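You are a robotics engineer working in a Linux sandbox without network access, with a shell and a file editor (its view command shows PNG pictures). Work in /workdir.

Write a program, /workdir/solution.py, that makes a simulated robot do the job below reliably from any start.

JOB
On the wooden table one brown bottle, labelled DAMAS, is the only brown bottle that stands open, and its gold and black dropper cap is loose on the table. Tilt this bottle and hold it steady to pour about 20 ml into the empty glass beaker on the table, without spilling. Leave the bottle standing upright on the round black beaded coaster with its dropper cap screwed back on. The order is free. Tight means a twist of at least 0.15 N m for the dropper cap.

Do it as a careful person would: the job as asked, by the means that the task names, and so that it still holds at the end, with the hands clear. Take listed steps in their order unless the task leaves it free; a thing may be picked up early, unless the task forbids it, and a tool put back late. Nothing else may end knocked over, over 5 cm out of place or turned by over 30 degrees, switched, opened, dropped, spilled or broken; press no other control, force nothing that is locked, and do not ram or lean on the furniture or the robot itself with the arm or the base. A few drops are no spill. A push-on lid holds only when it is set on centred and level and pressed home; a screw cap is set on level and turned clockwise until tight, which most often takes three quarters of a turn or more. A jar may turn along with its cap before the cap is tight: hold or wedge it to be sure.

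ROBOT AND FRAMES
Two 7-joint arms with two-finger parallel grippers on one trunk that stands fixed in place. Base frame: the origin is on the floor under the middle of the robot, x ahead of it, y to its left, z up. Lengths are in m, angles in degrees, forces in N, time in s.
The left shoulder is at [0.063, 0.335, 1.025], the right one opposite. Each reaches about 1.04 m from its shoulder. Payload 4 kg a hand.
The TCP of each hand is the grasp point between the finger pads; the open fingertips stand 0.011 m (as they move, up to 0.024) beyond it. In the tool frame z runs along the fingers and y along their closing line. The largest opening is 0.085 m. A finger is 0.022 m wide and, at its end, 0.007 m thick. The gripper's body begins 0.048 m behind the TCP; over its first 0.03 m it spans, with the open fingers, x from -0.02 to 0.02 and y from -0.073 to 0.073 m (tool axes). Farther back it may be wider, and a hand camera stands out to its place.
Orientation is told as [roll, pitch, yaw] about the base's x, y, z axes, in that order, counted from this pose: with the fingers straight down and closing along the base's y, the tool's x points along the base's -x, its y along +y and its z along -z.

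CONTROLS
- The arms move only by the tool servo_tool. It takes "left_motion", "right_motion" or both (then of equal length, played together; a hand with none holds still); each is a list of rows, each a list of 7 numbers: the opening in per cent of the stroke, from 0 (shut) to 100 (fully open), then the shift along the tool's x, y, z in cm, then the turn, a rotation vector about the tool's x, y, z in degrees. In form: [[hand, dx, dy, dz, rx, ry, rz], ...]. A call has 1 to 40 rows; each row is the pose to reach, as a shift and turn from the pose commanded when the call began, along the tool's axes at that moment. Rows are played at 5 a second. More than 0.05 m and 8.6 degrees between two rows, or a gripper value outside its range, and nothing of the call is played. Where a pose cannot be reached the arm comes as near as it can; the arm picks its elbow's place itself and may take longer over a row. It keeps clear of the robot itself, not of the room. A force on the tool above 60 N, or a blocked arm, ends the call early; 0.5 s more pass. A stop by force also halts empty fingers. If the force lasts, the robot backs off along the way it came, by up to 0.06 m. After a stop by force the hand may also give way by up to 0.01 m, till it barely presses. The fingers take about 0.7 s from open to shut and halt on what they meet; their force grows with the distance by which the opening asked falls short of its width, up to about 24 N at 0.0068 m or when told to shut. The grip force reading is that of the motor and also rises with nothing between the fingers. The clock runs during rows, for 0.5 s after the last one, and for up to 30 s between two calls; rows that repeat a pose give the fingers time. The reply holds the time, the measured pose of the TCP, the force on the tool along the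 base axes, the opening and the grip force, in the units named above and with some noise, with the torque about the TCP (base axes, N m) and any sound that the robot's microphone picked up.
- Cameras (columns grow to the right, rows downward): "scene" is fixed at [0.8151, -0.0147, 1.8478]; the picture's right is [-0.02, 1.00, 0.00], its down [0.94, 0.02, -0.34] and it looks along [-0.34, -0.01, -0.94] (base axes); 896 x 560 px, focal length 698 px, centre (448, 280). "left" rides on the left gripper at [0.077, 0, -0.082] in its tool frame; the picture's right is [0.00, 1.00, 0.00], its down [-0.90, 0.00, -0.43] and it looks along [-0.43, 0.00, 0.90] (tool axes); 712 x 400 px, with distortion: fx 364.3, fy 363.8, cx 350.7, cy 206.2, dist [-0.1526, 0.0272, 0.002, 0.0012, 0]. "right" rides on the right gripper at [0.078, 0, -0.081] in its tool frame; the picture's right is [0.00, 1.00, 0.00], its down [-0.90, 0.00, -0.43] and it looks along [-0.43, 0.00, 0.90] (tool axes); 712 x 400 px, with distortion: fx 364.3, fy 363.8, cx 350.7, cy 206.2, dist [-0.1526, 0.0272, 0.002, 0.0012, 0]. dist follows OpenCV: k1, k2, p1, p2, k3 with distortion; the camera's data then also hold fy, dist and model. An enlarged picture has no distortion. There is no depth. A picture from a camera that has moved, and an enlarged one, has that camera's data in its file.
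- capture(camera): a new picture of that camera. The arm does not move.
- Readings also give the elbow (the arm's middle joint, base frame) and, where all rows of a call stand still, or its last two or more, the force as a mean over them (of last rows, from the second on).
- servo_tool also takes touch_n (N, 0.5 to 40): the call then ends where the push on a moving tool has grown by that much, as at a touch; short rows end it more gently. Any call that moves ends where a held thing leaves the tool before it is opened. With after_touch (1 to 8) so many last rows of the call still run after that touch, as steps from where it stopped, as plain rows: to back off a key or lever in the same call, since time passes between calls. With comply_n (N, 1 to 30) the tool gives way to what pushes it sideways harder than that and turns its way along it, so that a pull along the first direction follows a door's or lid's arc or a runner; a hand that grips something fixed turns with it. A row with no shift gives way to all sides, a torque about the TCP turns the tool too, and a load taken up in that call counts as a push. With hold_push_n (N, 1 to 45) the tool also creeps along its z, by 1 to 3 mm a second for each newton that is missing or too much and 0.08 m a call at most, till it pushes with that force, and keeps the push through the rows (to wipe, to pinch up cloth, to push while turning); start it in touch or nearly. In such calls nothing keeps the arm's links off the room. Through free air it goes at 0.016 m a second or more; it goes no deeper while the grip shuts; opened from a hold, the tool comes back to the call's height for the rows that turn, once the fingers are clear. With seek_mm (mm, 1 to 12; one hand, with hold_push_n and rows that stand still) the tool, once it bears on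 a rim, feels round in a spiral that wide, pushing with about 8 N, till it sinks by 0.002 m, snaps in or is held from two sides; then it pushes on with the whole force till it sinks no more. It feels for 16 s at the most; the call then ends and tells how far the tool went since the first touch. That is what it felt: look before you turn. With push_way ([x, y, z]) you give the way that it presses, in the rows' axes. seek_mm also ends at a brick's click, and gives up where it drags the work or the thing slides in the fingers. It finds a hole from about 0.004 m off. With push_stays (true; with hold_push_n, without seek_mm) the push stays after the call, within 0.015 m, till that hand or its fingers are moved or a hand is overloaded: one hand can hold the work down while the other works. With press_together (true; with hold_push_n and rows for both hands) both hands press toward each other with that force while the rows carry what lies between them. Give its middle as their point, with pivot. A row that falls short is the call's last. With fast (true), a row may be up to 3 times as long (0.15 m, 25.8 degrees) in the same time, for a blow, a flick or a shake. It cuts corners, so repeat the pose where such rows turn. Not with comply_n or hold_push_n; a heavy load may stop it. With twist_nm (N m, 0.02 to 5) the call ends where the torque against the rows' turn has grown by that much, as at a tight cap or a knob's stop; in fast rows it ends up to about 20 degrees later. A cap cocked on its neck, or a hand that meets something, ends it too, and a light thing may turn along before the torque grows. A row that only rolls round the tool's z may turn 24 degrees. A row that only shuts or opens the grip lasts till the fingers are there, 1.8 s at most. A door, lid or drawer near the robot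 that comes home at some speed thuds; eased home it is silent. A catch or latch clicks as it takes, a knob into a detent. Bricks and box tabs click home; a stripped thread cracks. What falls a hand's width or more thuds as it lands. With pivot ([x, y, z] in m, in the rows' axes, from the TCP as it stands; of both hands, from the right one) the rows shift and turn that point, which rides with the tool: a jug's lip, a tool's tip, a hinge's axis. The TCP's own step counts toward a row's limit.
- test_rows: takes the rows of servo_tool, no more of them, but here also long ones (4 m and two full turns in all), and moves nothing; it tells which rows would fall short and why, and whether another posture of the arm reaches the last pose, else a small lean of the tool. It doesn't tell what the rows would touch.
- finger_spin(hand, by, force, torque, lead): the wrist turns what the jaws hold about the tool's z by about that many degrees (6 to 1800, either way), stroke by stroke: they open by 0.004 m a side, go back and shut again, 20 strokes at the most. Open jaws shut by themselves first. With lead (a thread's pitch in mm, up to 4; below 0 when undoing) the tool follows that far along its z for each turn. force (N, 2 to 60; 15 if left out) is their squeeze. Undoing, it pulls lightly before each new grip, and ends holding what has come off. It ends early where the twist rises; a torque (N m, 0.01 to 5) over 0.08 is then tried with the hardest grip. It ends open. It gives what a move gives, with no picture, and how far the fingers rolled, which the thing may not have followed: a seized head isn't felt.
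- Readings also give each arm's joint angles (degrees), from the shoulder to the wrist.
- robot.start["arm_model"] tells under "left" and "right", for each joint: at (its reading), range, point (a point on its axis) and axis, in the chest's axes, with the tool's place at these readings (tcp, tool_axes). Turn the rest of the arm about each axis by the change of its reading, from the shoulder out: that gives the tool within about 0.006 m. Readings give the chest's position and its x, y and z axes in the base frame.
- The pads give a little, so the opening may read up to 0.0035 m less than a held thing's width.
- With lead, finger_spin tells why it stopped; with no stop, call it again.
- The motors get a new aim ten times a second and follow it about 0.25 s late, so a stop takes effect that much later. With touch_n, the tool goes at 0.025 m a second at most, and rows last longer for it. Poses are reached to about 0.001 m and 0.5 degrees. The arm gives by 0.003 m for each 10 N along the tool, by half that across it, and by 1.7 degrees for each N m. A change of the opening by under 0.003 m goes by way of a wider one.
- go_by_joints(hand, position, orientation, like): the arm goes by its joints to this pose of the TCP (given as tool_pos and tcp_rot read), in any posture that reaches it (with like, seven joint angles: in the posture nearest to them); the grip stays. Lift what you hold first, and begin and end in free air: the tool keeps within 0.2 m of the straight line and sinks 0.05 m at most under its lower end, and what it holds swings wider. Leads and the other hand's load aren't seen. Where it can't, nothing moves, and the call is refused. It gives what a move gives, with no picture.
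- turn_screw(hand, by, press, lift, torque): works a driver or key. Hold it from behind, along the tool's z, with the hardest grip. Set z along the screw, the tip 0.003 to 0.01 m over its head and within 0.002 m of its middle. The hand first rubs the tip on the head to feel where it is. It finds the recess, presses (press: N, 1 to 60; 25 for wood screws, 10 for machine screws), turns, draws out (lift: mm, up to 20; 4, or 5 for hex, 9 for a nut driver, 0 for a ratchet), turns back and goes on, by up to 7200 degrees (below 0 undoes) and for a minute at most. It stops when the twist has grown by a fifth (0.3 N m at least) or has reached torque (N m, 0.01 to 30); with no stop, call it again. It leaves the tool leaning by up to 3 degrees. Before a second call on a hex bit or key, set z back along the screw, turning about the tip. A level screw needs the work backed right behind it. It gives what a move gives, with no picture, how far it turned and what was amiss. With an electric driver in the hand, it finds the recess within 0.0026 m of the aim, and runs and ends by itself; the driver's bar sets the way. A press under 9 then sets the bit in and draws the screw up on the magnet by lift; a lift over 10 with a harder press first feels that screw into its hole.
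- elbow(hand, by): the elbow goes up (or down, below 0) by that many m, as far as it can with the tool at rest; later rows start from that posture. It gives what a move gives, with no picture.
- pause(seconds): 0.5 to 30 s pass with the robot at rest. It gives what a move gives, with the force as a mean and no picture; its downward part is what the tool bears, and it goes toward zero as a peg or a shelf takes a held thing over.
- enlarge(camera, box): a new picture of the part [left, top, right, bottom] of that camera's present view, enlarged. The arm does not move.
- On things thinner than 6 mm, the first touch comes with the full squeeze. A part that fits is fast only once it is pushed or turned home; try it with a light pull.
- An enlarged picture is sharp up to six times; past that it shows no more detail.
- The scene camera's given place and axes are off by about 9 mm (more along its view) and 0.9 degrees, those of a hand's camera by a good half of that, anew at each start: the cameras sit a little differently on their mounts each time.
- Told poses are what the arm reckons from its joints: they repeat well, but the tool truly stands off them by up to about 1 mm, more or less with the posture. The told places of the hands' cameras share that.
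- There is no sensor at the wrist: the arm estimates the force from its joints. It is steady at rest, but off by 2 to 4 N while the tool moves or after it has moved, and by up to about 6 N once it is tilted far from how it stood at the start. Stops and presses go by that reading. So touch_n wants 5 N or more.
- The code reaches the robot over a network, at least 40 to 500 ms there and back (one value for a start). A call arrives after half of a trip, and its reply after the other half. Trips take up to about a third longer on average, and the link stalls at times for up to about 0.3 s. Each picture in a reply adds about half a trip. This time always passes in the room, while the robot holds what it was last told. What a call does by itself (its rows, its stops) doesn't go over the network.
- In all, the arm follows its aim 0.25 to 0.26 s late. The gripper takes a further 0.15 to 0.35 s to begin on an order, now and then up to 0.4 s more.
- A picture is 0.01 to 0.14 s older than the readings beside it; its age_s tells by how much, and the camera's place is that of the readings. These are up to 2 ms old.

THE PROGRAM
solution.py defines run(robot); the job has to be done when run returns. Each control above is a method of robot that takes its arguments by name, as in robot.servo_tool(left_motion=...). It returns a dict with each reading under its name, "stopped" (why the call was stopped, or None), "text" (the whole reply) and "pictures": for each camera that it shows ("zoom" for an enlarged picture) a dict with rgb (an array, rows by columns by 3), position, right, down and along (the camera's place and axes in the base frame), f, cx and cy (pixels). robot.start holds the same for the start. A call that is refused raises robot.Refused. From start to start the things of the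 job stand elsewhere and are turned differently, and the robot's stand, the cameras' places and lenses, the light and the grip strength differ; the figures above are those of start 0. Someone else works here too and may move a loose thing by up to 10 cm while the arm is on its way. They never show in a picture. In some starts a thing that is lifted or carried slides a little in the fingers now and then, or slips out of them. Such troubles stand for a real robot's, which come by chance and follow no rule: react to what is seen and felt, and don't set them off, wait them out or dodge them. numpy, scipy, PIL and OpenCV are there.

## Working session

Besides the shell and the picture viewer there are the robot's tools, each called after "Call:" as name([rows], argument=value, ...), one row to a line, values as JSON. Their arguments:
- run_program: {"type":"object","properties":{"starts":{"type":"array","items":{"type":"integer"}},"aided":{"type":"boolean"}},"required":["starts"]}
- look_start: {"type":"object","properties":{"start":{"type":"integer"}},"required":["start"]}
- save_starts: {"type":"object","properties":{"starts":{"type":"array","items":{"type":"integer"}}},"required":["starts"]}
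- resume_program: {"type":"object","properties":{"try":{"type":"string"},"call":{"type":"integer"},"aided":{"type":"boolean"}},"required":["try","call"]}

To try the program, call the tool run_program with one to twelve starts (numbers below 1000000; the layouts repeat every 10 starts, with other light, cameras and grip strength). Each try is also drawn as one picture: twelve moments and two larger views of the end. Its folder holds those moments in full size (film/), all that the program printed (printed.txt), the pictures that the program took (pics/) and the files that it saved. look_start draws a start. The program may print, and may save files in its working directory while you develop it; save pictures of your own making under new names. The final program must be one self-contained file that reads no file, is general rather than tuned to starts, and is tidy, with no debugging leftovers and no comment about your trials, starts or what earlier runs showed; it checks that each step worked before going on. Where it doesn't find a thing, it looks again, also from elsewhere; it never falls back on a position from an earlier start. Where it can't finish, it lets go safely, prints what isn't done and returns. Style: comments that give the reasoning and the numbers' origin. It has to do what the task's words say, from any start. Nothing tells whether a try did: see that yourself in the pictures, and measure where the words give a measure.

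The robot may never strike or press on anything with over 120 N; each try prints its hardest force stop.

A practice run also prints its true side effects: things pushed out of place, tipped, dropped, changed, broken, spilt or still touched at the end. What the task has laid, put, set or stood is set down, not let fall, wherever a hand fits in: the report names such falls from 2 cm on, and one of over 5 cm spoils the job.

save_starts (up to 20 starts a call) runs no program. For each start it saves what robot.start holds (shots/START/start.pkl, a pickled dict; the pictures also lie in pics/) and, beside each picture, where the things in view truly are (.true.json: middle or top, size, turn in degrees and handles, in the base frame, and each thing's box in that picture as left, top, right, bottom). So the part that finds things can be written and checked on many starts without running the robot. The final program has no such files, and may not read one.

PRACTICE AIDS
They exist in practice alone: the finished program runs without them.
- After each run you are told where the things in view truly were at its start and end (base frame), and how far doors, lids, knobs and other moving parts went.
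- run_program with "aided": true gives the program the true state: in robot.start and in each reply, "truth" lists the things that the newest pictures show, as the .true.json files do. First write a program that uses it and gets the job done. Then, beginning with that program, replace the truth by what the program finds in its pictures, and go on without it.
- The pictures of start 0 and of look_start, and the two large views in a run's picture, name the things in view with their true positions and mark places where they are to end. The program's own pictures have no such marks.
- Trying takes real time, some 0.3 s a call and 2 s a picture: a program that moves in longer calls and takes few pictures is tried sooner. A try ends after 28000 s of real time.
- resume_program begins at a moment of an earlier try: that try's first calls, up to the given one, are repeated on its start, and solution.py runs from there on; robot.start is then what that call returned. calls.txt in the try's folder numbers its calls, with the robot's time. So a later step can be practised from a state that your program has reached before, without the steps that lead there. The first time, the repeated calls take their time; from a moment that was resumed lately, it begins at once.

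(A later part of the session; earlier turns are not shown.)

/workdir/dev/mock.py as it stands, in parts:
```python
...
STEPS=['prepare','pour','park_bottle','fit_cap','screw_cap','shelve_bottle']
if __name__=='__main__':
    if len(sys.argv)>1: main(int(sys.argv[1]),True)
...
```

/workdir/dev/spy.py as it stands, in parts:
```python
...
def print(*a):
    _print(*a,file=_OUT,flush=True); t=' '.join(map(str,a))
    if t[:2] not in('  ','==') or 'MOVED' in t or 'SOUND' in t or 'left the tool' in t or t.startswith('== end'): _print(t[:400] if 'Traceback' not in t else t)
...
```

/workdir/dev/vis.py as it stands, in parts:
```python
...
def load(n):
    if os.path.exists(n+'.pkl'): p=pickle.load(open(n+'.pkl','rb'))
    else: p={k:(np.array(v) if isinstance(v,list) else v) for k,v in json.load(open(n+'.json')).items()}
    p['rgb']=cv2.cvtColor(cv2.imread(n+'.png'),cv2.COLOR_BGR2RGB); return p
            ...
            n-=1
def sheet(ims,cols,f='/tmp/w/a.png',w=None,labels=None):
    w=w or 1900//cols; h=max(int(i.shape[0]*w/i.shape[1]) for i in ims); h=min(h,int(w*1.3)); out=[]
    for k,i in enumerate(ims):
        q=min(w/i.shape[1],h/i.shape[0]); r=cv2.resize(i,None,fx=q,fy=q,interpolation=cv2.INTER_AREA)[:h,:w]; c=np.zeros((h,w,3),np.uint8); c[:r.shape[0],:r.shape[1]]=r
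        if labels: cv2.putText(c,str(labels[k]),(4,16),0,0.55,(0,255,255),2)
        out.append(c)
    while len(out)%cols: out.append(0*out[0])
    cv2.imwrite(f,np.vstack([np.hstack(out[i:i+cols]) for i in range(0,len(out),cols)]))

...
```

Call:
run_program(starts=[100,101,102,103,104,105,106,107,108,109])

```text
start 100: the program ran to its end; ended at 361 s after 205 calls; force stops 0; side effects: none; picture: runs/021_start100/film.png
truly, at the start (base frame, m): dropper bottle middle [0.77, 0.05, 1.003], turned -90.0 degrees; glass beaker middle [0.679, -0.158, 0.977], turned -172.0 degrees; beaded black coaster middle [0.601, -0.026, 0.951], turned 81.0 degrees; dropper cap middle [0.677, 0.11, 0.955], turned -90.0 degrees
truly, at the end (base frame, m): dropper bottle middle [0.6, -0.025, 1.01], turned -72.0 degrees; glass beaker middle [0.679, -0.158, 0.977], turned -172.0 degrees; beaded black coaster middle [0.601, -0.026, 0.951], turned 81.0 degrees; dropper cap middle [0.6, -0.025, 1.031], turned 20.0 degrees; short plastic pipette middle [0.833, -0.244, 0.945], turned 16.0 degrees; long glass funnel middle [0.915, -0.151, 1.043], turned -90.0 degrees; small glass funnel middle [0.925, -0.089, 0.985], turned -90.0 degrees; short plastic pipette middle [0.876, -0.247, 0.945], turned 6.0 degrees; small glass funnel middle [0.856, 0.166, 0.985], turned -90.0 degrees
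The beaker holds about 18 ml.
Done: the bottle stands capped on the coaster.

start 101: the program ran to its end; ended at 361 s after 215 calls; force stops 0; side effects: none; picture: runs/021_start101/film.png
truly, at the start (base frame, m): dropper bottle middle [0.667, 0.172, 1.003], turned -86.0 degrees; glass beaker middle [0.81, -0.1, 0.977], turned -90.0 degrees; beaded black coaster middle [0.602, -0.055, 0.951], turned 91.0 degrees; dropper cap middle [0.677, 0.11, 0.955], turned -90.0 degrees
truly, at the end (base frame, m): dropper bottle middle [0.602, -0.053, 1.01], turned -72.0 degrees; glass beaker middle [0.81, -0.1, 0.977], turned -90.0 degrees; beaded black coaster middle [0.602, -0.055, 0.951], turned 91.0 degrees; dropper cap middle [0.602, -0.053, 1.031], turned 55.0 degrees; short plastic pipette middle [0.833, -0.244, 0.945], turned 16.0 degrees; long glass funnel middle [0.915, -0.151, 1.043], turned -90.0 degrees; short plastic pipette middle [0.876, -0.247, 0.945], turned 6.0 degrees; small glass funnel middle [0.925, -0.089, 0.985], turned -90.0 degrees
The beaker holds about 19 ml.
Done: the bottle stands capped on the coaster.

start 102: the program ran to its end; ended at 375 s after 203 calls; force stops 0; side effects: none; picture: runs/021_start102/film.png
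truly, at the start (base frame, m): dropper bottle middle [0.77, 0.1, 1.003], turned -90.0 degrees; glass beaker middle [0.81, -0.05, 0.977], turned -90.0 degrees; beaded black coaster middle [0.602, -0.007, 0.951], turned 6.0 degrees; dropper cap middle [0.677, 0.16, 0.955], turned -90.0 degrees
truly, at the end (base frame, m): dropper bottle middle [0.602, -0.005, 1.01], turned -78.0 degrees; glass beaker middle [0.81, -0.05, 0.977], turned -90.0 degrees; beaded black coaster middle [0.602, -0.007, 0.951], turned 6.0 degrees; dropper cap middle [0.602, -0.005, 1.031], turned 42.0 degrees; short plastic pipette middle [0.833, -0.194, 0.945], turned 16.0 degrees; long glass funnel middle [0.915, -0.101, 1.043], turned -90.0 degrees; short plastic pipette middle [0.876, -0.197, 0.945], turned 6.0 degrees; small glass funnel middle [0.925, -0.039, 0.985], turned -90.0 degrees
The beaker holds about 19 ml.
Done: the bottle stands capped on the coaster.

start 103: the program ran to its end; ended at 441 s after 213 calls; force stops 0; side effects: none; picture: runs/021_start103/film.png
truly, at the start (base frame, m): dropper bottle middle [0.77, 0.05, 1.003], turned -90.0 degrees; glass beaker middle [0.81, -0.1, 0.977], turned -90.0 degrees; beaded black coaster middle [0.633, -0.05, 0.951], turned 84.0 degrees; dropper cap middle [0.677, 0.11, 0.955], turned -90.0 degrees
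truly, at the end (base frame, m): dropper bottle middle [0.632, -0.048, 1.01], turned -78.0 degrees; glass beaker middle [0.81, -0.1, 0.977], turned -90.0 degrees; beaded black coaster middle [0.633, -0.05, 0.951], turned 84.0 degrees; dropper cap middle [0.632, -0.048, 1.031], turned 42.0 degrees; short plastic pipette middle [0.833, -0.244, 0.945], turned 16.0 degrees; long glass funnel middle [0.915, -0.151, 1.043], turned -90.0 degrees; short plastic pipette middle [0.876, -0.247, 0.945], turned 6.0 degrees; small glass funnel middle [0.925, -0.089, 0.985], turned -90.0 degrees; small glass funnel middle [0.856, 0.166, 0.985], turned -90.0 degrees
The beaker holds about 19 ml.
Done: the bottle stands capped on the coaster.

start 104: the program ran to its end; ended at 412 s after 232 calls; force stops 0; side effects: none; picture: runs/021_start104/film.png
truly, at the start (base frame, m): dropper bottle middle [0.676, 0.074, 1.003], turned -27.0 degrees; glass beaker middle [0.86, -0.05, 0.977], turned -90.0 degrees; beaded black coaster middle [0.683, -0.062, 0.951], turned -72.0 degrees
truly, at the end (base frame, m): dropper bottle middle [0.682, -0.06, 1.01], turned -28.0 degrees; glass beaker middle [0.86, -0.05, 0.977], turned -90.0 degrees; beaded black coaster middle [0.683, -0.062, 0.951], turned -72.0 degrees; dropper cap middle [0.682, -0.06, 1.031], turned 39.0 degrees; short plastic pipette middle [0.883, -0.194, 0.945], turned 16.0 degrees; short plastic pipette middle [0.926, -0.197, 0.945], turned 6.0 degrees; long glass funnel middle [0.965, -0.101, 1.043], turned -90.0 degrees; small glass funnel middle [0.975, -0.039, 0.985], turned -90.0 degrees
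The beaker holds about 20 ml.
Done: the bottle stands capped on the coaster.

start 105: the program ran to its end; ended at 387 s after 224 calls; force stops 0; side effects: none; picture: runs/021_start105/film.png
truly, at the start (base frame, m): dropper bottle middle [0.638, 0.15, 1.003], turned -19.0 degrees; glass beaker middle [0.647, -0.253, 0.977], turned -175.0 degrees; beaded black coaster middle [0.682, -0.127, 0.951], turned -90.0 degrees
truly, at the end (base frame, m): dropper bottle middle [0.682, -0.126, 1.01], turned -13.0 degrees; glass beaker middle [0.647, -0.253, 0.977], turned -175.0 degrees; beaded black coaster middle [0.682, -0.127, 0.951], turned -90.0 degrees; dropper cap middle [0.682, -0.126, 1.031], turned 28.0 degrees; short plastic pipette middle [0.833, -0.294, 0.945], turned 16.0 degrees; long glass funnel middle [0.915, -0.201, 1.043], turned -90.0 degrees; small glass funnel middle [0.925, -0.139, 0.985], turned -90.0 degrees; short plastic pipette middle [0.876, -0.297, 0.945], turned 6.0 degrees; small glass funnel middle [0.856, 0.116, 0.985], turned -90.0 degrees; short plastic pipette middle [0.8, 0.181, 0.945], turned 178.0 degrees
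The beaker holds about 19 ml.
Done: the bottle stands capped on the coaster.

start 106: the program ran to its end; ended at 431 s after 244 calls; force stops 0; side effects: none; picture: runs/021_start106/film.png
truly, at the start (base frame, m): dropper bottle middle [0.634, 0.081, 1.003], turned -47.0 degrees; glass beaker middle [0.81, -0.05, 0.977], turned -90.0 degrees; beaded black coaster middle [0.602, -0.064, 0.951], turned 2.0 degrees; dropper cap middle [0.677, 0.16, 0.955], turned -90.0 degrees
truly, at the end (base frame, m): dropper bottle middle [0.603, -0.063, 1.01], turned -61.0 degrees; glass beaker middle [0.81, -0.05, 0.977], turned -90.0 degrees; beaded black coaster middle [0.602, -0.064, 0.951], turned 2.0 degrees; dropper cap middle [0.603, -0.063, 1.031], turned 48.0 degrees; short plastic pipette middle [0.833, -0.194, 0.945], turned 16.0 degrees; short plastic pipette middle [0.876, -0.197, 0.945], turned 6.0 degrees; long glass funnel middle [0.915, -0.101, 1.043], turned -90.0 degrees; small glass funnel middle [0.925, -0.039, 0.985], turned -90.0 degrees
The beaker holds about 18 ml.
Done: the bottle stands capped on the coaster.

start 107: the program ran to its end; ended at 438 s after 199 calls; force stops 0; side effects: none; picture: runs/021_start107/film.png
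truly, at the start (base frame, m): dropper bottle middle [0.82, 0.05, 1.003], turned -90.0 degrees; glass beaker middle [0.86, -0.1, 0.977], turned -90.0 degrees; beaded black coaster middle [0.678, -0.088, 0.951], turned 8.0 degrees
truly, at the end (base frame, m): dropper bottle middle [0.676, -0.084, 1.01], turned -78.0 degrees; glass beaker middle [0.86, -0.1, 0.977], turned -90.0 degrees; beaded black coaster middle [0.678, -0.088, 0.951], turned 8.0 degrees; dropper cap middle [0.676, -0.084, 1.031], turned 40.0 degrees; short plastic pipette middle [0.883, -0.244, 0.945], turned 16.0 degrees; short plastic pipette middle [0.926, -0.247, 0.945], turned 6.0 degrees; long glass funnel middle [0.965, -0.151, 1.043], turned -90.0 degrees; small glass funnel middle [0.975, -0.089, 0.985], turned -90.0 degrees
The beaker holds about 21 ml.
Done: the bottle stands capped on the coaster.

start 108: the program ran to its end; ended at 429 s after 238 calls; force stops 0; side effects: none; picture: runs/021_start108/film.png
truly, at the start (base frame, m): dropper bottle middle [0.82, 0.05, 1.003], turned -90.0 degrees; glass beaker middle [0.716, -0.202, 0.977], turned -65.0 degrees; beaded black coaster middle [0.66, -0.061, 0.951], turned 70.0 degrees
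truly, at the end (base frame, m): dropper bottle middle [0.658, -0.061, 1.01], turned -43.0 degrees; glass beaker middle [0.716, -0.202, 0.977], turned -65.0 degrees; beaded black coaster middle [0.66, -0.061, 0.951], turned 70.0 degrees; dropper cap middle [0.658, -0.061, 1.031], turned 70.0 degrees; short plastic pipette middle [0.883, -0.244, 0.945], turned 16.0 degrees; long glass funnel middle [0.965, -0.151, 1.043], turned -90.0 degrees; short plastic pipette middle [0.926, -0.247, 0.945], turned 6.0 degrees; small glass funnel middle [0.975, -0.089, 0.985], turned -90.0 degrees
The beaker holds about 21 ml.
Trying again, as the capped bottle has slipped in the right hand.
Done: the bottle stands capped on the coaster.

start 109: the program ran to its end; ended at 431 s after 277 calls; force stops 0; side effects: none; picture: runs/021_start109/film.png
truly, at the start (base frame, m): dropper bottle middle [0.688, 0.051, 1.003], turned -159.0 degrees; glass beaker middle [0.86, -0.1, 0.977], turned -90.0 degrees; beaded black coaster middle [0.673, -0.1, 0.951], turned 6.0 degrees
truly, at the end (base frame, m): dropper bottle middle [0.673, -0.1, 1.01], turned 170.0 degrees; glass beaker middle [0.86, -0.1, 0.977], turned -90.0 degrees; beaded black coaster middle [0.673, -0.1, 0.951], turned 6.0 degrees; dropper cap middle [0.673, -0.1, 1.031], turned 38.0 degrees; short plastic pipette middle [0.883, -0.244, 0.945], turned 16.0 degrees; short plastic pipette middle [0.926, -0.247, 0.945], turned 6.0 degrees; long glass funnel middle [0.965, -0.151, 1.043], turned -90.0 degrees; small glass funnel middle [0.975, -0.089, 0.985], turned -90.0 degrees
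The beaker holds about 20 ml.
Done: the bottle stands capped on the coaster.
```

```bash
cd /workdir && ls runs/021_start100 runs/021_start100/film && ls runs/021_start100/pics | tr '\n' ' ' && cat runs/021_start100/calls.txt | cut -c1-160 | sed -n 1,220p
```

```text
runs/021_start100:
calls.txt
film
film.png
pics
printed.txt
solution.py

runs/021_start100/film:
00_0s.png
01_13s.png
02_46s.png
03_58s.png
04_74s.png
05_100s.png
06_120s.png
07_155s.png
08_186s.png
09_221s.png
10_310s.png
11_361s.png
000_left.json 000_left.png 000_right.json 000_right.png 000_scene.json 000_scene.png 001_scene.json 001_scene.png 015_right.json 015_right.png 016_scene.json 016_scene.png 018_right.json 018_right.png 022_right.json 022_right.png 024_right.json 024_right.png 025_scene.json 025_scene.png 027_right.json 027_right.png 029_right.json 029_right.png 032_right.json 032_right.png 034_right.json 034_right.png 037_right.json 037_right.png 040_right.json 040_right.png 042_right.json 042_right.png 044_right.json 044_right.png 048_left.json 048_left.png 050_zoom.json 050_zoom.png 051_zoom.json 051_zoom.png 052_right.json 052_right.png 054_right.json 054_right.png 056_zoom.json 056_zoom.png 058_right.json 058_right.png 059_zoom.json 059_zoom.png 062_right.json 062_right.png 063_zoom.json 063_zoom.png 065_right.json 065_right.png 066_zoom.json 066_zoom.png 069_right.json 069_right.png 070_zoom.json 070_zoom.png 072_right.json 072_right.png 073_zoom.json 073_zoom.png 076_right.json 076_right.png 077_zoom.json 077_zoom.png 079_right.json 079_right.png 080_zoom.json 080_zoom.png 083_right.json 083_right.png 084_zoom.json 084_zoom.png 086_right.json 086_right.png 087_zoom.json 087_zoom.png 090_zoom.json 090_zoom.png 092_zoom.json 092_zoom.png 095_right.json 095_right.png 096_zoom.json 096_zoom.png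 098_zoom.json 098_zoom.png 101_zoom.json 101_zoom.png 103_right.json 103_right.png 104_zoom.json 104_zoom.png 106_zoom.json 106_zoom.png 109_zoom.json 109_zoom.png 111_zoom.json 111_zoom.png 112_right.json 112_right.png 118_left.json 118_left.png 120_right.json 120_right.png 122_right.json 122_right.png 124_right.json 124_right.png 127_right.json 127_right.png 129_right.json 129_right.png 131_right.json 131_right.png 133_right.json 133_right.png 136_right.json 136_right.png 138_right.json 138_right.png 140_right.json 140_right.png 142_right.json 142_right.png 145_right.json 145_right.png 147_right.json 147_right.png 154_right.json 154_right.png 160_left.json 160_left.png 162_left.json 162_left.png 163_zoom.json 163_zoom.png 176_right.json 176_right.png 177_zoom.json 177_zoom.png 181_right.json 181_right.png 183_right.json 183_right.png 187_right.json 187_right.png 188_left.json 188_left.png 189_zoom.json 189_zoom.png 192_right.json 192_right.png 193_left.json 193_left.png 204_right.json 204_right.png 208_left.json 208_left.png 211_right.json 211_right.png 213_right.json 213_right.png 215_right.json 215_right.png 217_right.json 217_right.png 219_right.json 219_right.png 221_right.json 221_right.png 223_right.json 223_right.png 226_right.json 226_right.png 228_left.json 228_left.png 230_right.json 230_right.png 236_right.json 236_right.png 238_left.json 238_left.png 1 0.4 s capture
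2 4.8 s servo_tool
3 7.3 s servo_tool
4 12.7 s go_by_joints
5 14.1 s servo_tool
6 19.5 s servo_tool
7 33.4 s go_by_joints
8 34.8 s servo_tool
9 35.6 s servo_tool
10 38.1 s servo_tool
11 38.2 s capture
12 38.5 s capture
13 40.5 s servo_tool
14 40.7 s capture
15 43.4 s servo_tool
16 45.5 s servo_tool
17 45.6 s capture
18 47.8 s servo_tool
19 47.9 s capture
20 48.3 s capture
21 50.7 s servo_tool
22 50.9 s capture
23 53.2 s servo_tool
24 53.3 s capture
25 55.6 s servo_tool
26 55.7 s capture
27 58.2 s servo_tool
28 58.4 s capture
29 61.1 s servo_tool
30 61.2 s capture
31 63.5 s servo_tool
32 63.7 s capture
33 66.0 s servo_tool
34 66.1 s capture
35 68.4 s servo_tool
36 68.5 s capture
37 70.2 s servo_tool
38 73.5 s servo_tool
39 73.6 s capture
40 73.8 s enlarge
41 74.1 s enlarge
42 74.3 s capture
43 78.6 s servo_tool
44 78.7 s capture
45 79.2 s enlarge
46 82.9 s servo_tool
47 83.0 s capture
48 83.4 s enlarge
49 86.7 s servo_tool
50 86.9 s capture
51 87.2 s enlarge
52 90.4 s servo_tool
53 90.5 s capture
54 90.9 s enlarge
55 93.8 s servo_tool
56 94.0 s capture
57 94.3 s enlarge
58 97.1 s servo_tool
59 97.2 s capture
60 97.6 s enlarge
61 100.4 s servo_tool
62 100.5 s capture
63 100.9 s enlarge
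64 103.6 s servo_tool
65 103.8 s capture
66 104.2 s enlarge
67 106.9 s servo_tool
68 107.0 s capture
69 107.4 s enlarge
70 110.2 s servo_tool
71 110.3 s capture
72 110.7 s enlarge
73 113.9 s pause
74 114.1 s enlarge
75 117.3 s pause
76 117.5 s enlarge
77 120.2 s servo_tool
78 120.3 s capture
79 120.8 s enlarge
80 124.0 s pause
81 124.2 s enlarge
82 127.4 s pause
83 127.5 s enlarge
84 130.1 s servo_tool
85 130.2 s capture
86 130.6 s enlarge
87 133.8 s pause
88 134.0 s enlarge
89 137.2 s pause
90 137.3 s enlarge
91 142.3 s servo_tool
92 142.4 s enlarge
93 142.7 s capture
94 146.1 s servo_tool
95 153.3 s go_by_joints
96 154.8 s servo_tool
97 154.9 s capture
98 157.7 s servo_tool
99 157.8 s capture
100 160.2 s servo_tool
101 160.3 s capture
102 162.6 s servo_tool
103 162.8 s capture
104 165.1 s servo_tool
105 165.2 s capture
106 167.5 s servo_tool
107 167.7 s capture
108 170.6 s servo_tool
109 170.7 s capture
110 173.2 s servo_tool
111 173.4 s capture
112 175.9 s servo_tool
113 176.0 s capture
114 178.3 s servo_tool
115 178.5 s capture
116 180.8 s servo_tool
117 180.9 s capture
118 183.2 s servo_tool
119 183.3 s capture
120 185.8 s servo_tool
121 186.0 s capture
122 188.3 s servo_tool
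123 188.4 s capture
124 190.2 s servo_tool
125 194.3 s servo_tool
126 195.5 s pause
127 196.9 s servo_tool
128 198.8 s servo_tool
129 198.9 s capture
130 201.0 s servo_tool
131 204.1 s servo_tool
132 205.5 s servo_tool
133 208.2 s servo_tool
134 208.3 s capture
135 210.8 s servo_tool
136 211.0 s capture
137 212.4 s enlarge
138 214.5 s servo_tool
139 215.9 s servo_tool
140 217.9 s servo_tool
141 221.3 s servo_tool
142 222.9 s go_by_joints
143 224.4 s servo_tool
144 226.7 s servo_tool
145 229.2 s servo_tool
146 231.4 s servo_tool
147 234.3 s servo_tool
148 234.4 s capture
149 234.6 s enlarge
150 236.8 s servo_tool
151 237.6 s servo_tool
152 239.8 s servo_tool
153 240.0 s capture
154 242.0 s servo_tool
155 242.2 s capture
156 244.8 s servo_tool
157 247.0 s servo_tool
158 247.1 s capture
159 247.5 s capture
160 247.8 s enlarge
161 249.9 s servo_tool
162 254.6 s servo_tool
163 254.7 s capture
164 254.9 s capture
165 259.3 s servo_tool
166 260.4 s pause
167 261.9 s servo_tool
168 264.5 s servo_tool
169 268.8 s servo_tool
170 309.9 s finger_spin
171 311.8 s servo_tool
172 313.5 s servo_tool
173 313.6 s capture
174 316.5 s servo_tool
175 322.9 s go_by_joints
176 324.4 s servo_tool
177 324.5 s capture
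178 327.0 s servo_tool
179 327.2 s capture
180 329.6 s servo_tool
181 329.7 s capture
182 332.1 s servo_tool
183 332.2 s capture
184 334.6 s servo_tool
185 334.8 s capture
186 337.1 s servo_tool
187 337.2 s capture
188 339.6 s servo_tool
189 339.7 s capture
190 342.1 s servo_tool
191 342.2 s capture
192 344.6 s servo_tool
193 344.7 s capture
194 346.4 s servo_tool
195 346.6 s capture
196 348.1 s servo_tool
197 348.3 s capture
198 350.1 s servo_tool
199 353.9 s servo_tool
200 355.1 s pause
201 356.5 s servo_tool
202 358.4 s servo_tool
203 358.5 s capture
204 360.6 s servo_tool
205 360.8 s capture
```

View /workdir/runs/021_start108/film.png

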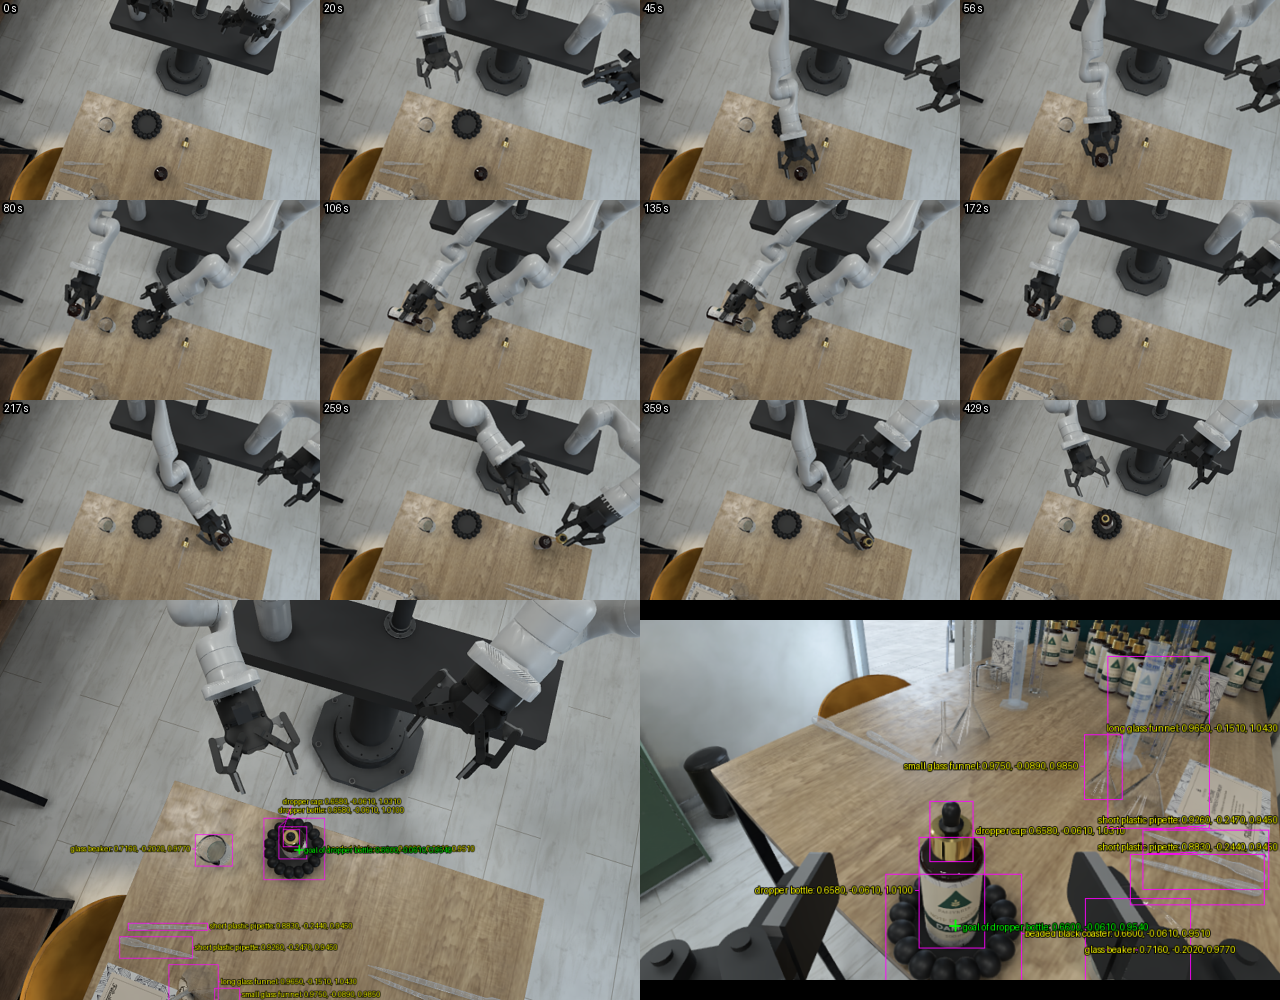

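```bash
mkdir -p /tmp/w && cd /workdir && cat > dev/finals.py <<'E'
import sys,glob,json,cv2,numpy as np,os
def last_beaker(run):
    zs=sorted(glob.glob(f'runs/{run}/pics/*_zoom.png'))
    out=None
    for z in zs:
        j=json.load(open(z[:-4]+'.json'))
        # watching camera is upside down: picture's down points up
        if j['down'][2]>0.5 and abs(j['along'][2]+0.34)<0.08: out=z
    return out
if __name__=='__main__':
    runs=sorted(os.path.basename(p) for p in glob.glob(f'runs/{sys.argv[1]}_start*'))
    ims=[]
    for r in runs:
        z=last_beaker(r); im=cv2.imread(z)[::-1,::-1].copy()
        im=cv2.resize(im,(480,int(480*im.shape[0]/im.shape[1])),interpolation=cv2.INTER_AREA)
        c=np.zeros((420,480,3),np.uint8); c[:min(420,len(im))]=im[:420]
        t=[l for l in open(f'runs/{r}/printed.txt') if 'holds' in l]
        cv2.putText(c,r+' '+(t[-1].split()[-2] if t else '?'),(5,20),0,0.6,(0,255,255),2)
        ims.append(c)
    while len(ims)%4: ims.append(0*ims[0])
    cv2.imwrite('/tmp/w/a.png',np.vstack([np.hstack(ims[i:i+4]) for i in range(0,len(ims),4)]))
E
cat runs/021_start100/pics/111_zoom.json; python3 dev/finals.py 021
```

```text
{"position": [0.5202, 0.0623, 1.0487], "right": [0.818, 0.5753, -0.0036], "down": [0.1952, -0.2717, 0.9424], "along": [0.5411, -0.7716, -0.3345], "f": 1798.1, "cx": 314.7, "cy": 225.0, "age_s": 0.035}
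```

View /tmp/w/a.png

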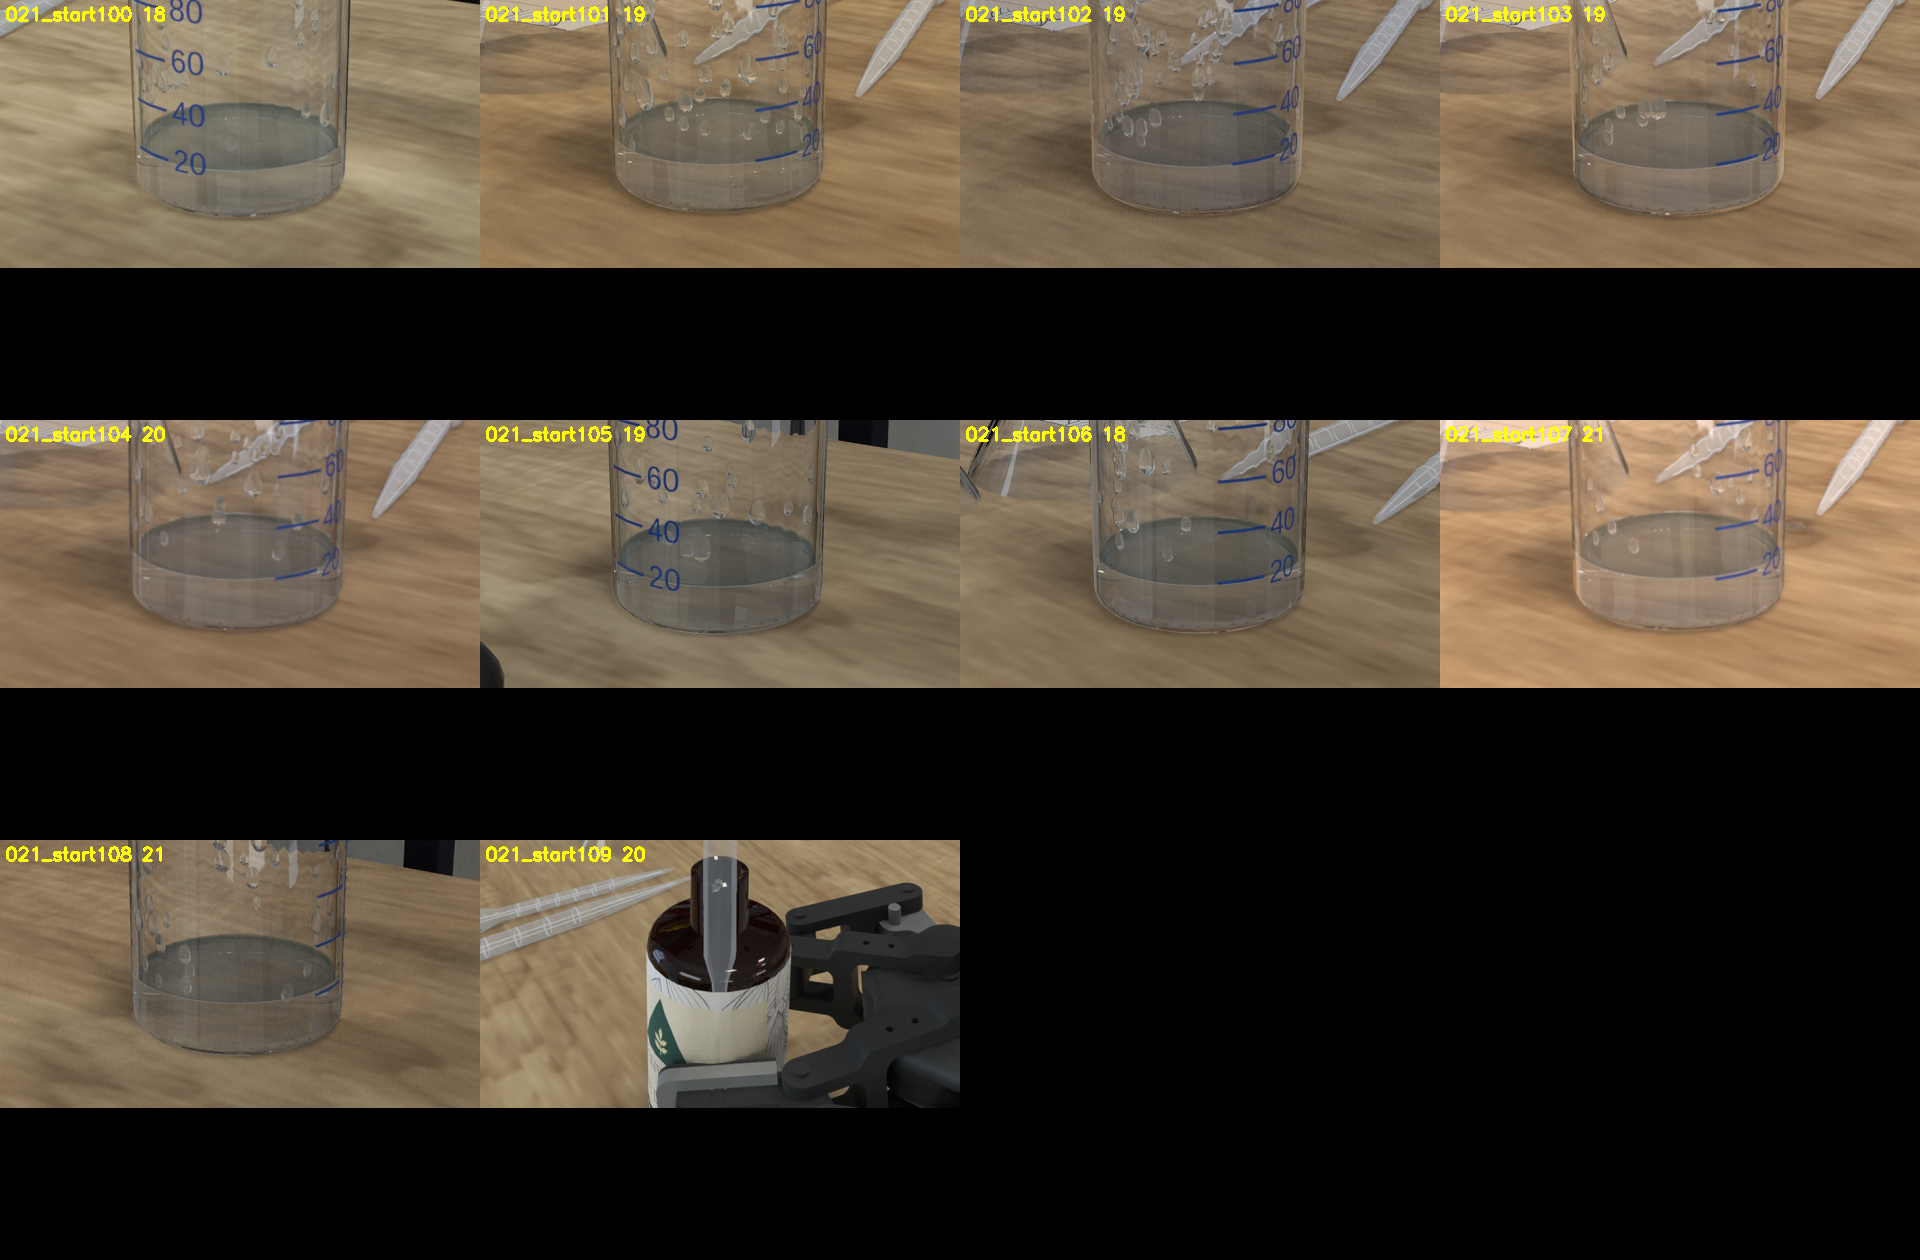

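```bash
cd /workdir && sed -i "s/abs(j\['along'\]\[2\]+0.34)<0.08/abs(j['along'][2]+0.34)<0.08 and j['position'][2]<1.07/; s/np.zeros((420,480,3)/np.zeros((270,480,3)/; s/c\[:min(420,len(im))\]=im\[:420\]/c[:min(270,len(im))]=im[:270]/" dev/finals.py && python3 dev/finals.py 021 && python3 - <<'E'
import pickle,glob
for r in sorted(glob.glob('/workdir/runs/020_*'))[:4]:
    log=pickle.load(open(r+'/log.pkl','rb'))
    for e in log:
        if e['name']=='finger_spin':
            print(r,{k:(v if k!='reply' else None) for k,v in e.items() if k in('args','name')})
            rep=e.get('reply') or e.get('r') or e
            print('   ',{k:v for k,v in rep.items() if k in('stopped','fingers rolled','left_ft_torque')}, [l for l in str(rep.get('text','')).split('\n') if 'twist' in l or 'stop' in l])
E
grep -n "finger_spin" runs/021_*/calls.txt
```

```text
/workdir/runs/020_start36 {'name': 'finger_spin', 'args': {'hand': 'left', 'by': 900, 'force': 24, 'torque': 0.3, 'lead': 2.5}}
    {} []
/workdir/runs/020_start60 {'name': 'finger_spin', 'args': {'hand': 'left', 'by': 900, 'force': 24, 'torque': 0.3, 'lead': 2.5}}
    {} []
/workdir/runs/020_start65 {'name': 'finger_spin', 'args': {'hand': 'left', 'by': 900, 'force': 24, 'torque': 0.3, 'lead': 2.5}}
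    {} []
/workdir/runs/020_start88 {'name': 'finger_spin', 'args': {'hand': 'left', 'by': 900, 'force': 24, 'torque': 0.3, 'lead': 2.5}}
    {} []
runs/021_start100/calls.txt:170:170 309.9 s finger_spin
runs/021_start101/calls.txt:177:177 313.4 s finger_spin
runs/021_start102/calls.txt:166:166 317.5 s finger_spin
runs/021_start103/calls.txt:176:176 376.5 s finger_spin
runs/021_start104/calls.txt:193:193 358.4 s finger_spin
runs/021_start105/calls.txt:183:183 328.8 s finger_spin
runs/021_start106/calls.txt:205:205 372.0 s finger_spin
runs/021_start107/calls.txt:160:160 364.8 s finger_spin
runs/021_start108/calls.txt:180:180 341.0 s finger_spin
runs/021_start109/calls.txt:238:238 378.8 s finger_spin
```

View /tmp/w/a.png

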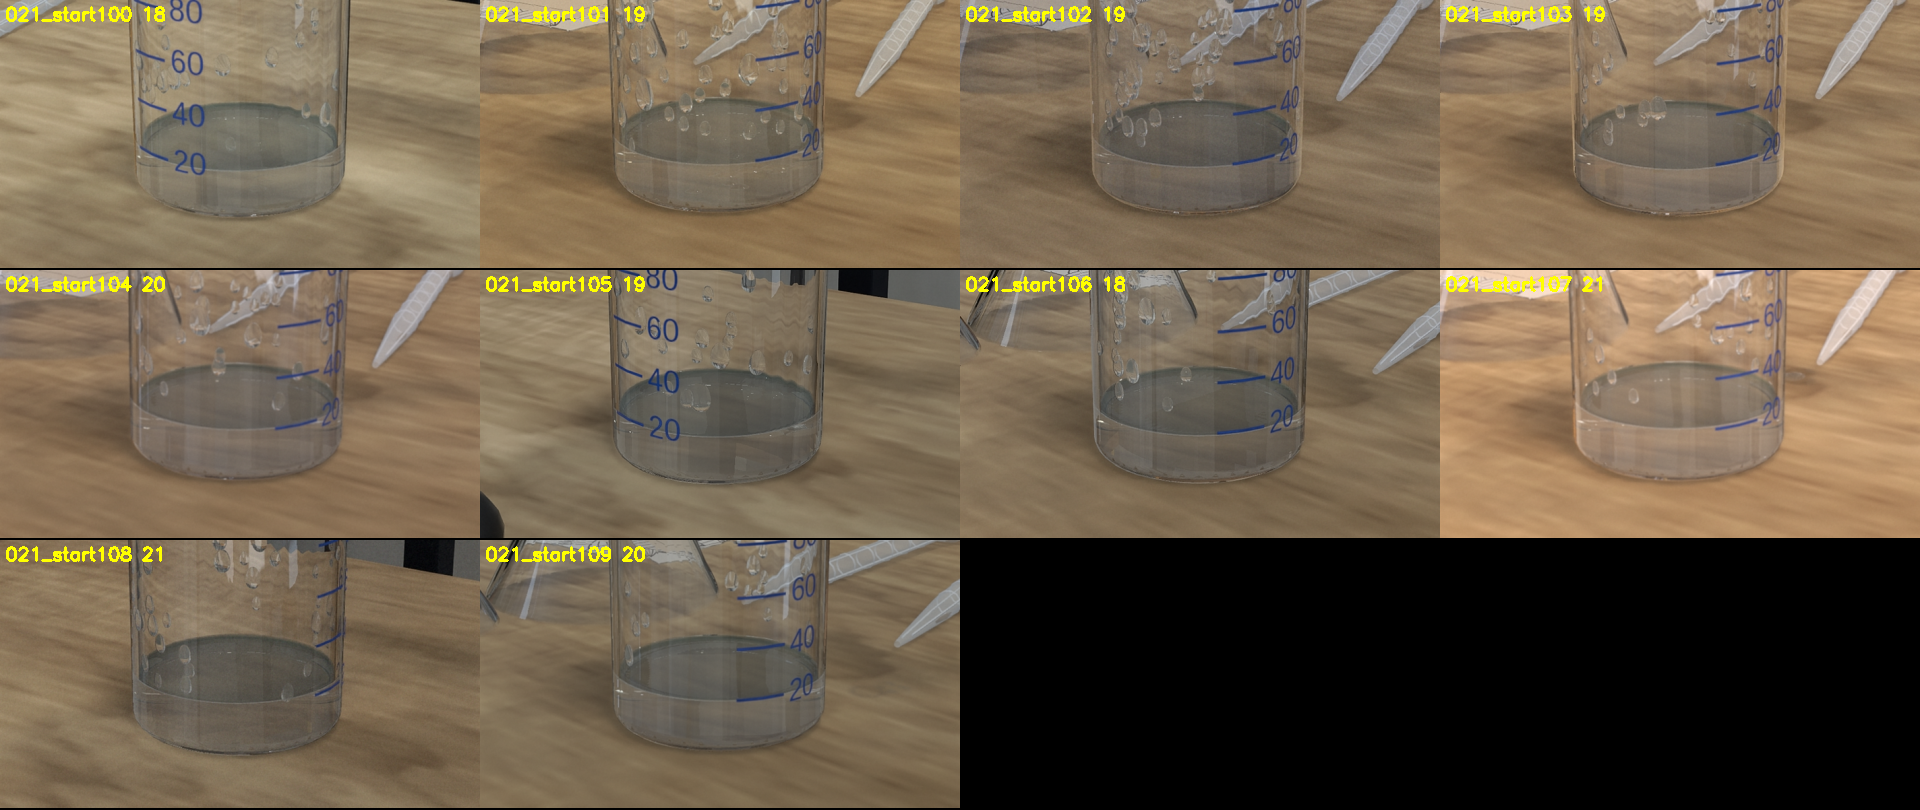

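```bash
cd /workdir && python3 - <<'E'
import pickle,glob
for r in sorted(glob.glob('/workdir/runs/020_*')):
    log=pickle.load(open(r+'/log.pkl','rb'))
    for e in log:
        if e['name']=='finger_spin':
            if r.endswith('36'): print(e.keys())
            for k,v in e.items():
                if isinstance(v,dict) and 'stopped' in v: print(r[-12:],v['stopped'],v.get('fingers rolled'))
E
grep -h -i "twist" runs/020_*/spy.txt | cut -c1-250 | head -14
```

```text
dict_keys(['n', 'name', 'args', 'rep', 'wall'])
/020_start36 the twist at the wrist rose to the torque asked for 346.0
/020_start60 the twist at the wrist rose to the torque asked for 346.0
/020_start65 the twist at the wrist rose to the torque asked for 387.0
/020_start88 the twist at the wrist rose to the torque asked for 376.0
/020_start90 the twist at the wrist rose to the torque asked for 360.0
/020_start91 the twist at the wrist rose to the torque asked for 353.0
/020_start92 the twist at the wrist rose to the torque asked for 360.0
/020_start93 the twist at the wrist rose to the torque asked for 360.0
/020_start94 the twist at the wrist rose to the torque asked for 375.0
/020_start95 the twist at the wrist rose to the torque asked for 360.0
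/020_start97 the twist at the wrist rose to the torque asked for 372.0
/020_start99 the twist at the wrist rose to the torque asked for 373.0
   stop 181 the twist at the wrist rose to the torque asked for 346.0
   stop 172 the twist at the wrist rose to the torque asked for 346.0
   stop 227 the twist at the wrist rose to the torque asked for 387.0
   stop 185 the twist at the wrist rose to the torque asked for 376.0
   stop 178 the twist at the wrist rose to the torque asked for 360.0
   stop 172 the twist at the wrist rose to the torque asked for 353.0
   stop 163 the twist at the wrist rose to the torque asked for 360.0
   stop 173 the twist at the wrist rose to the torque asked for 360.0
   stop 201 the twist at the wrist rose to the torque asked for 375.0
   stop 182 the twist at the wrist rose to the torque asked for 360.0
   stop 170 the twist at the wrist rose to the torque asked for 372.0
   stop 190 the twist at the wrist rose to the torque asked for 373.0
```

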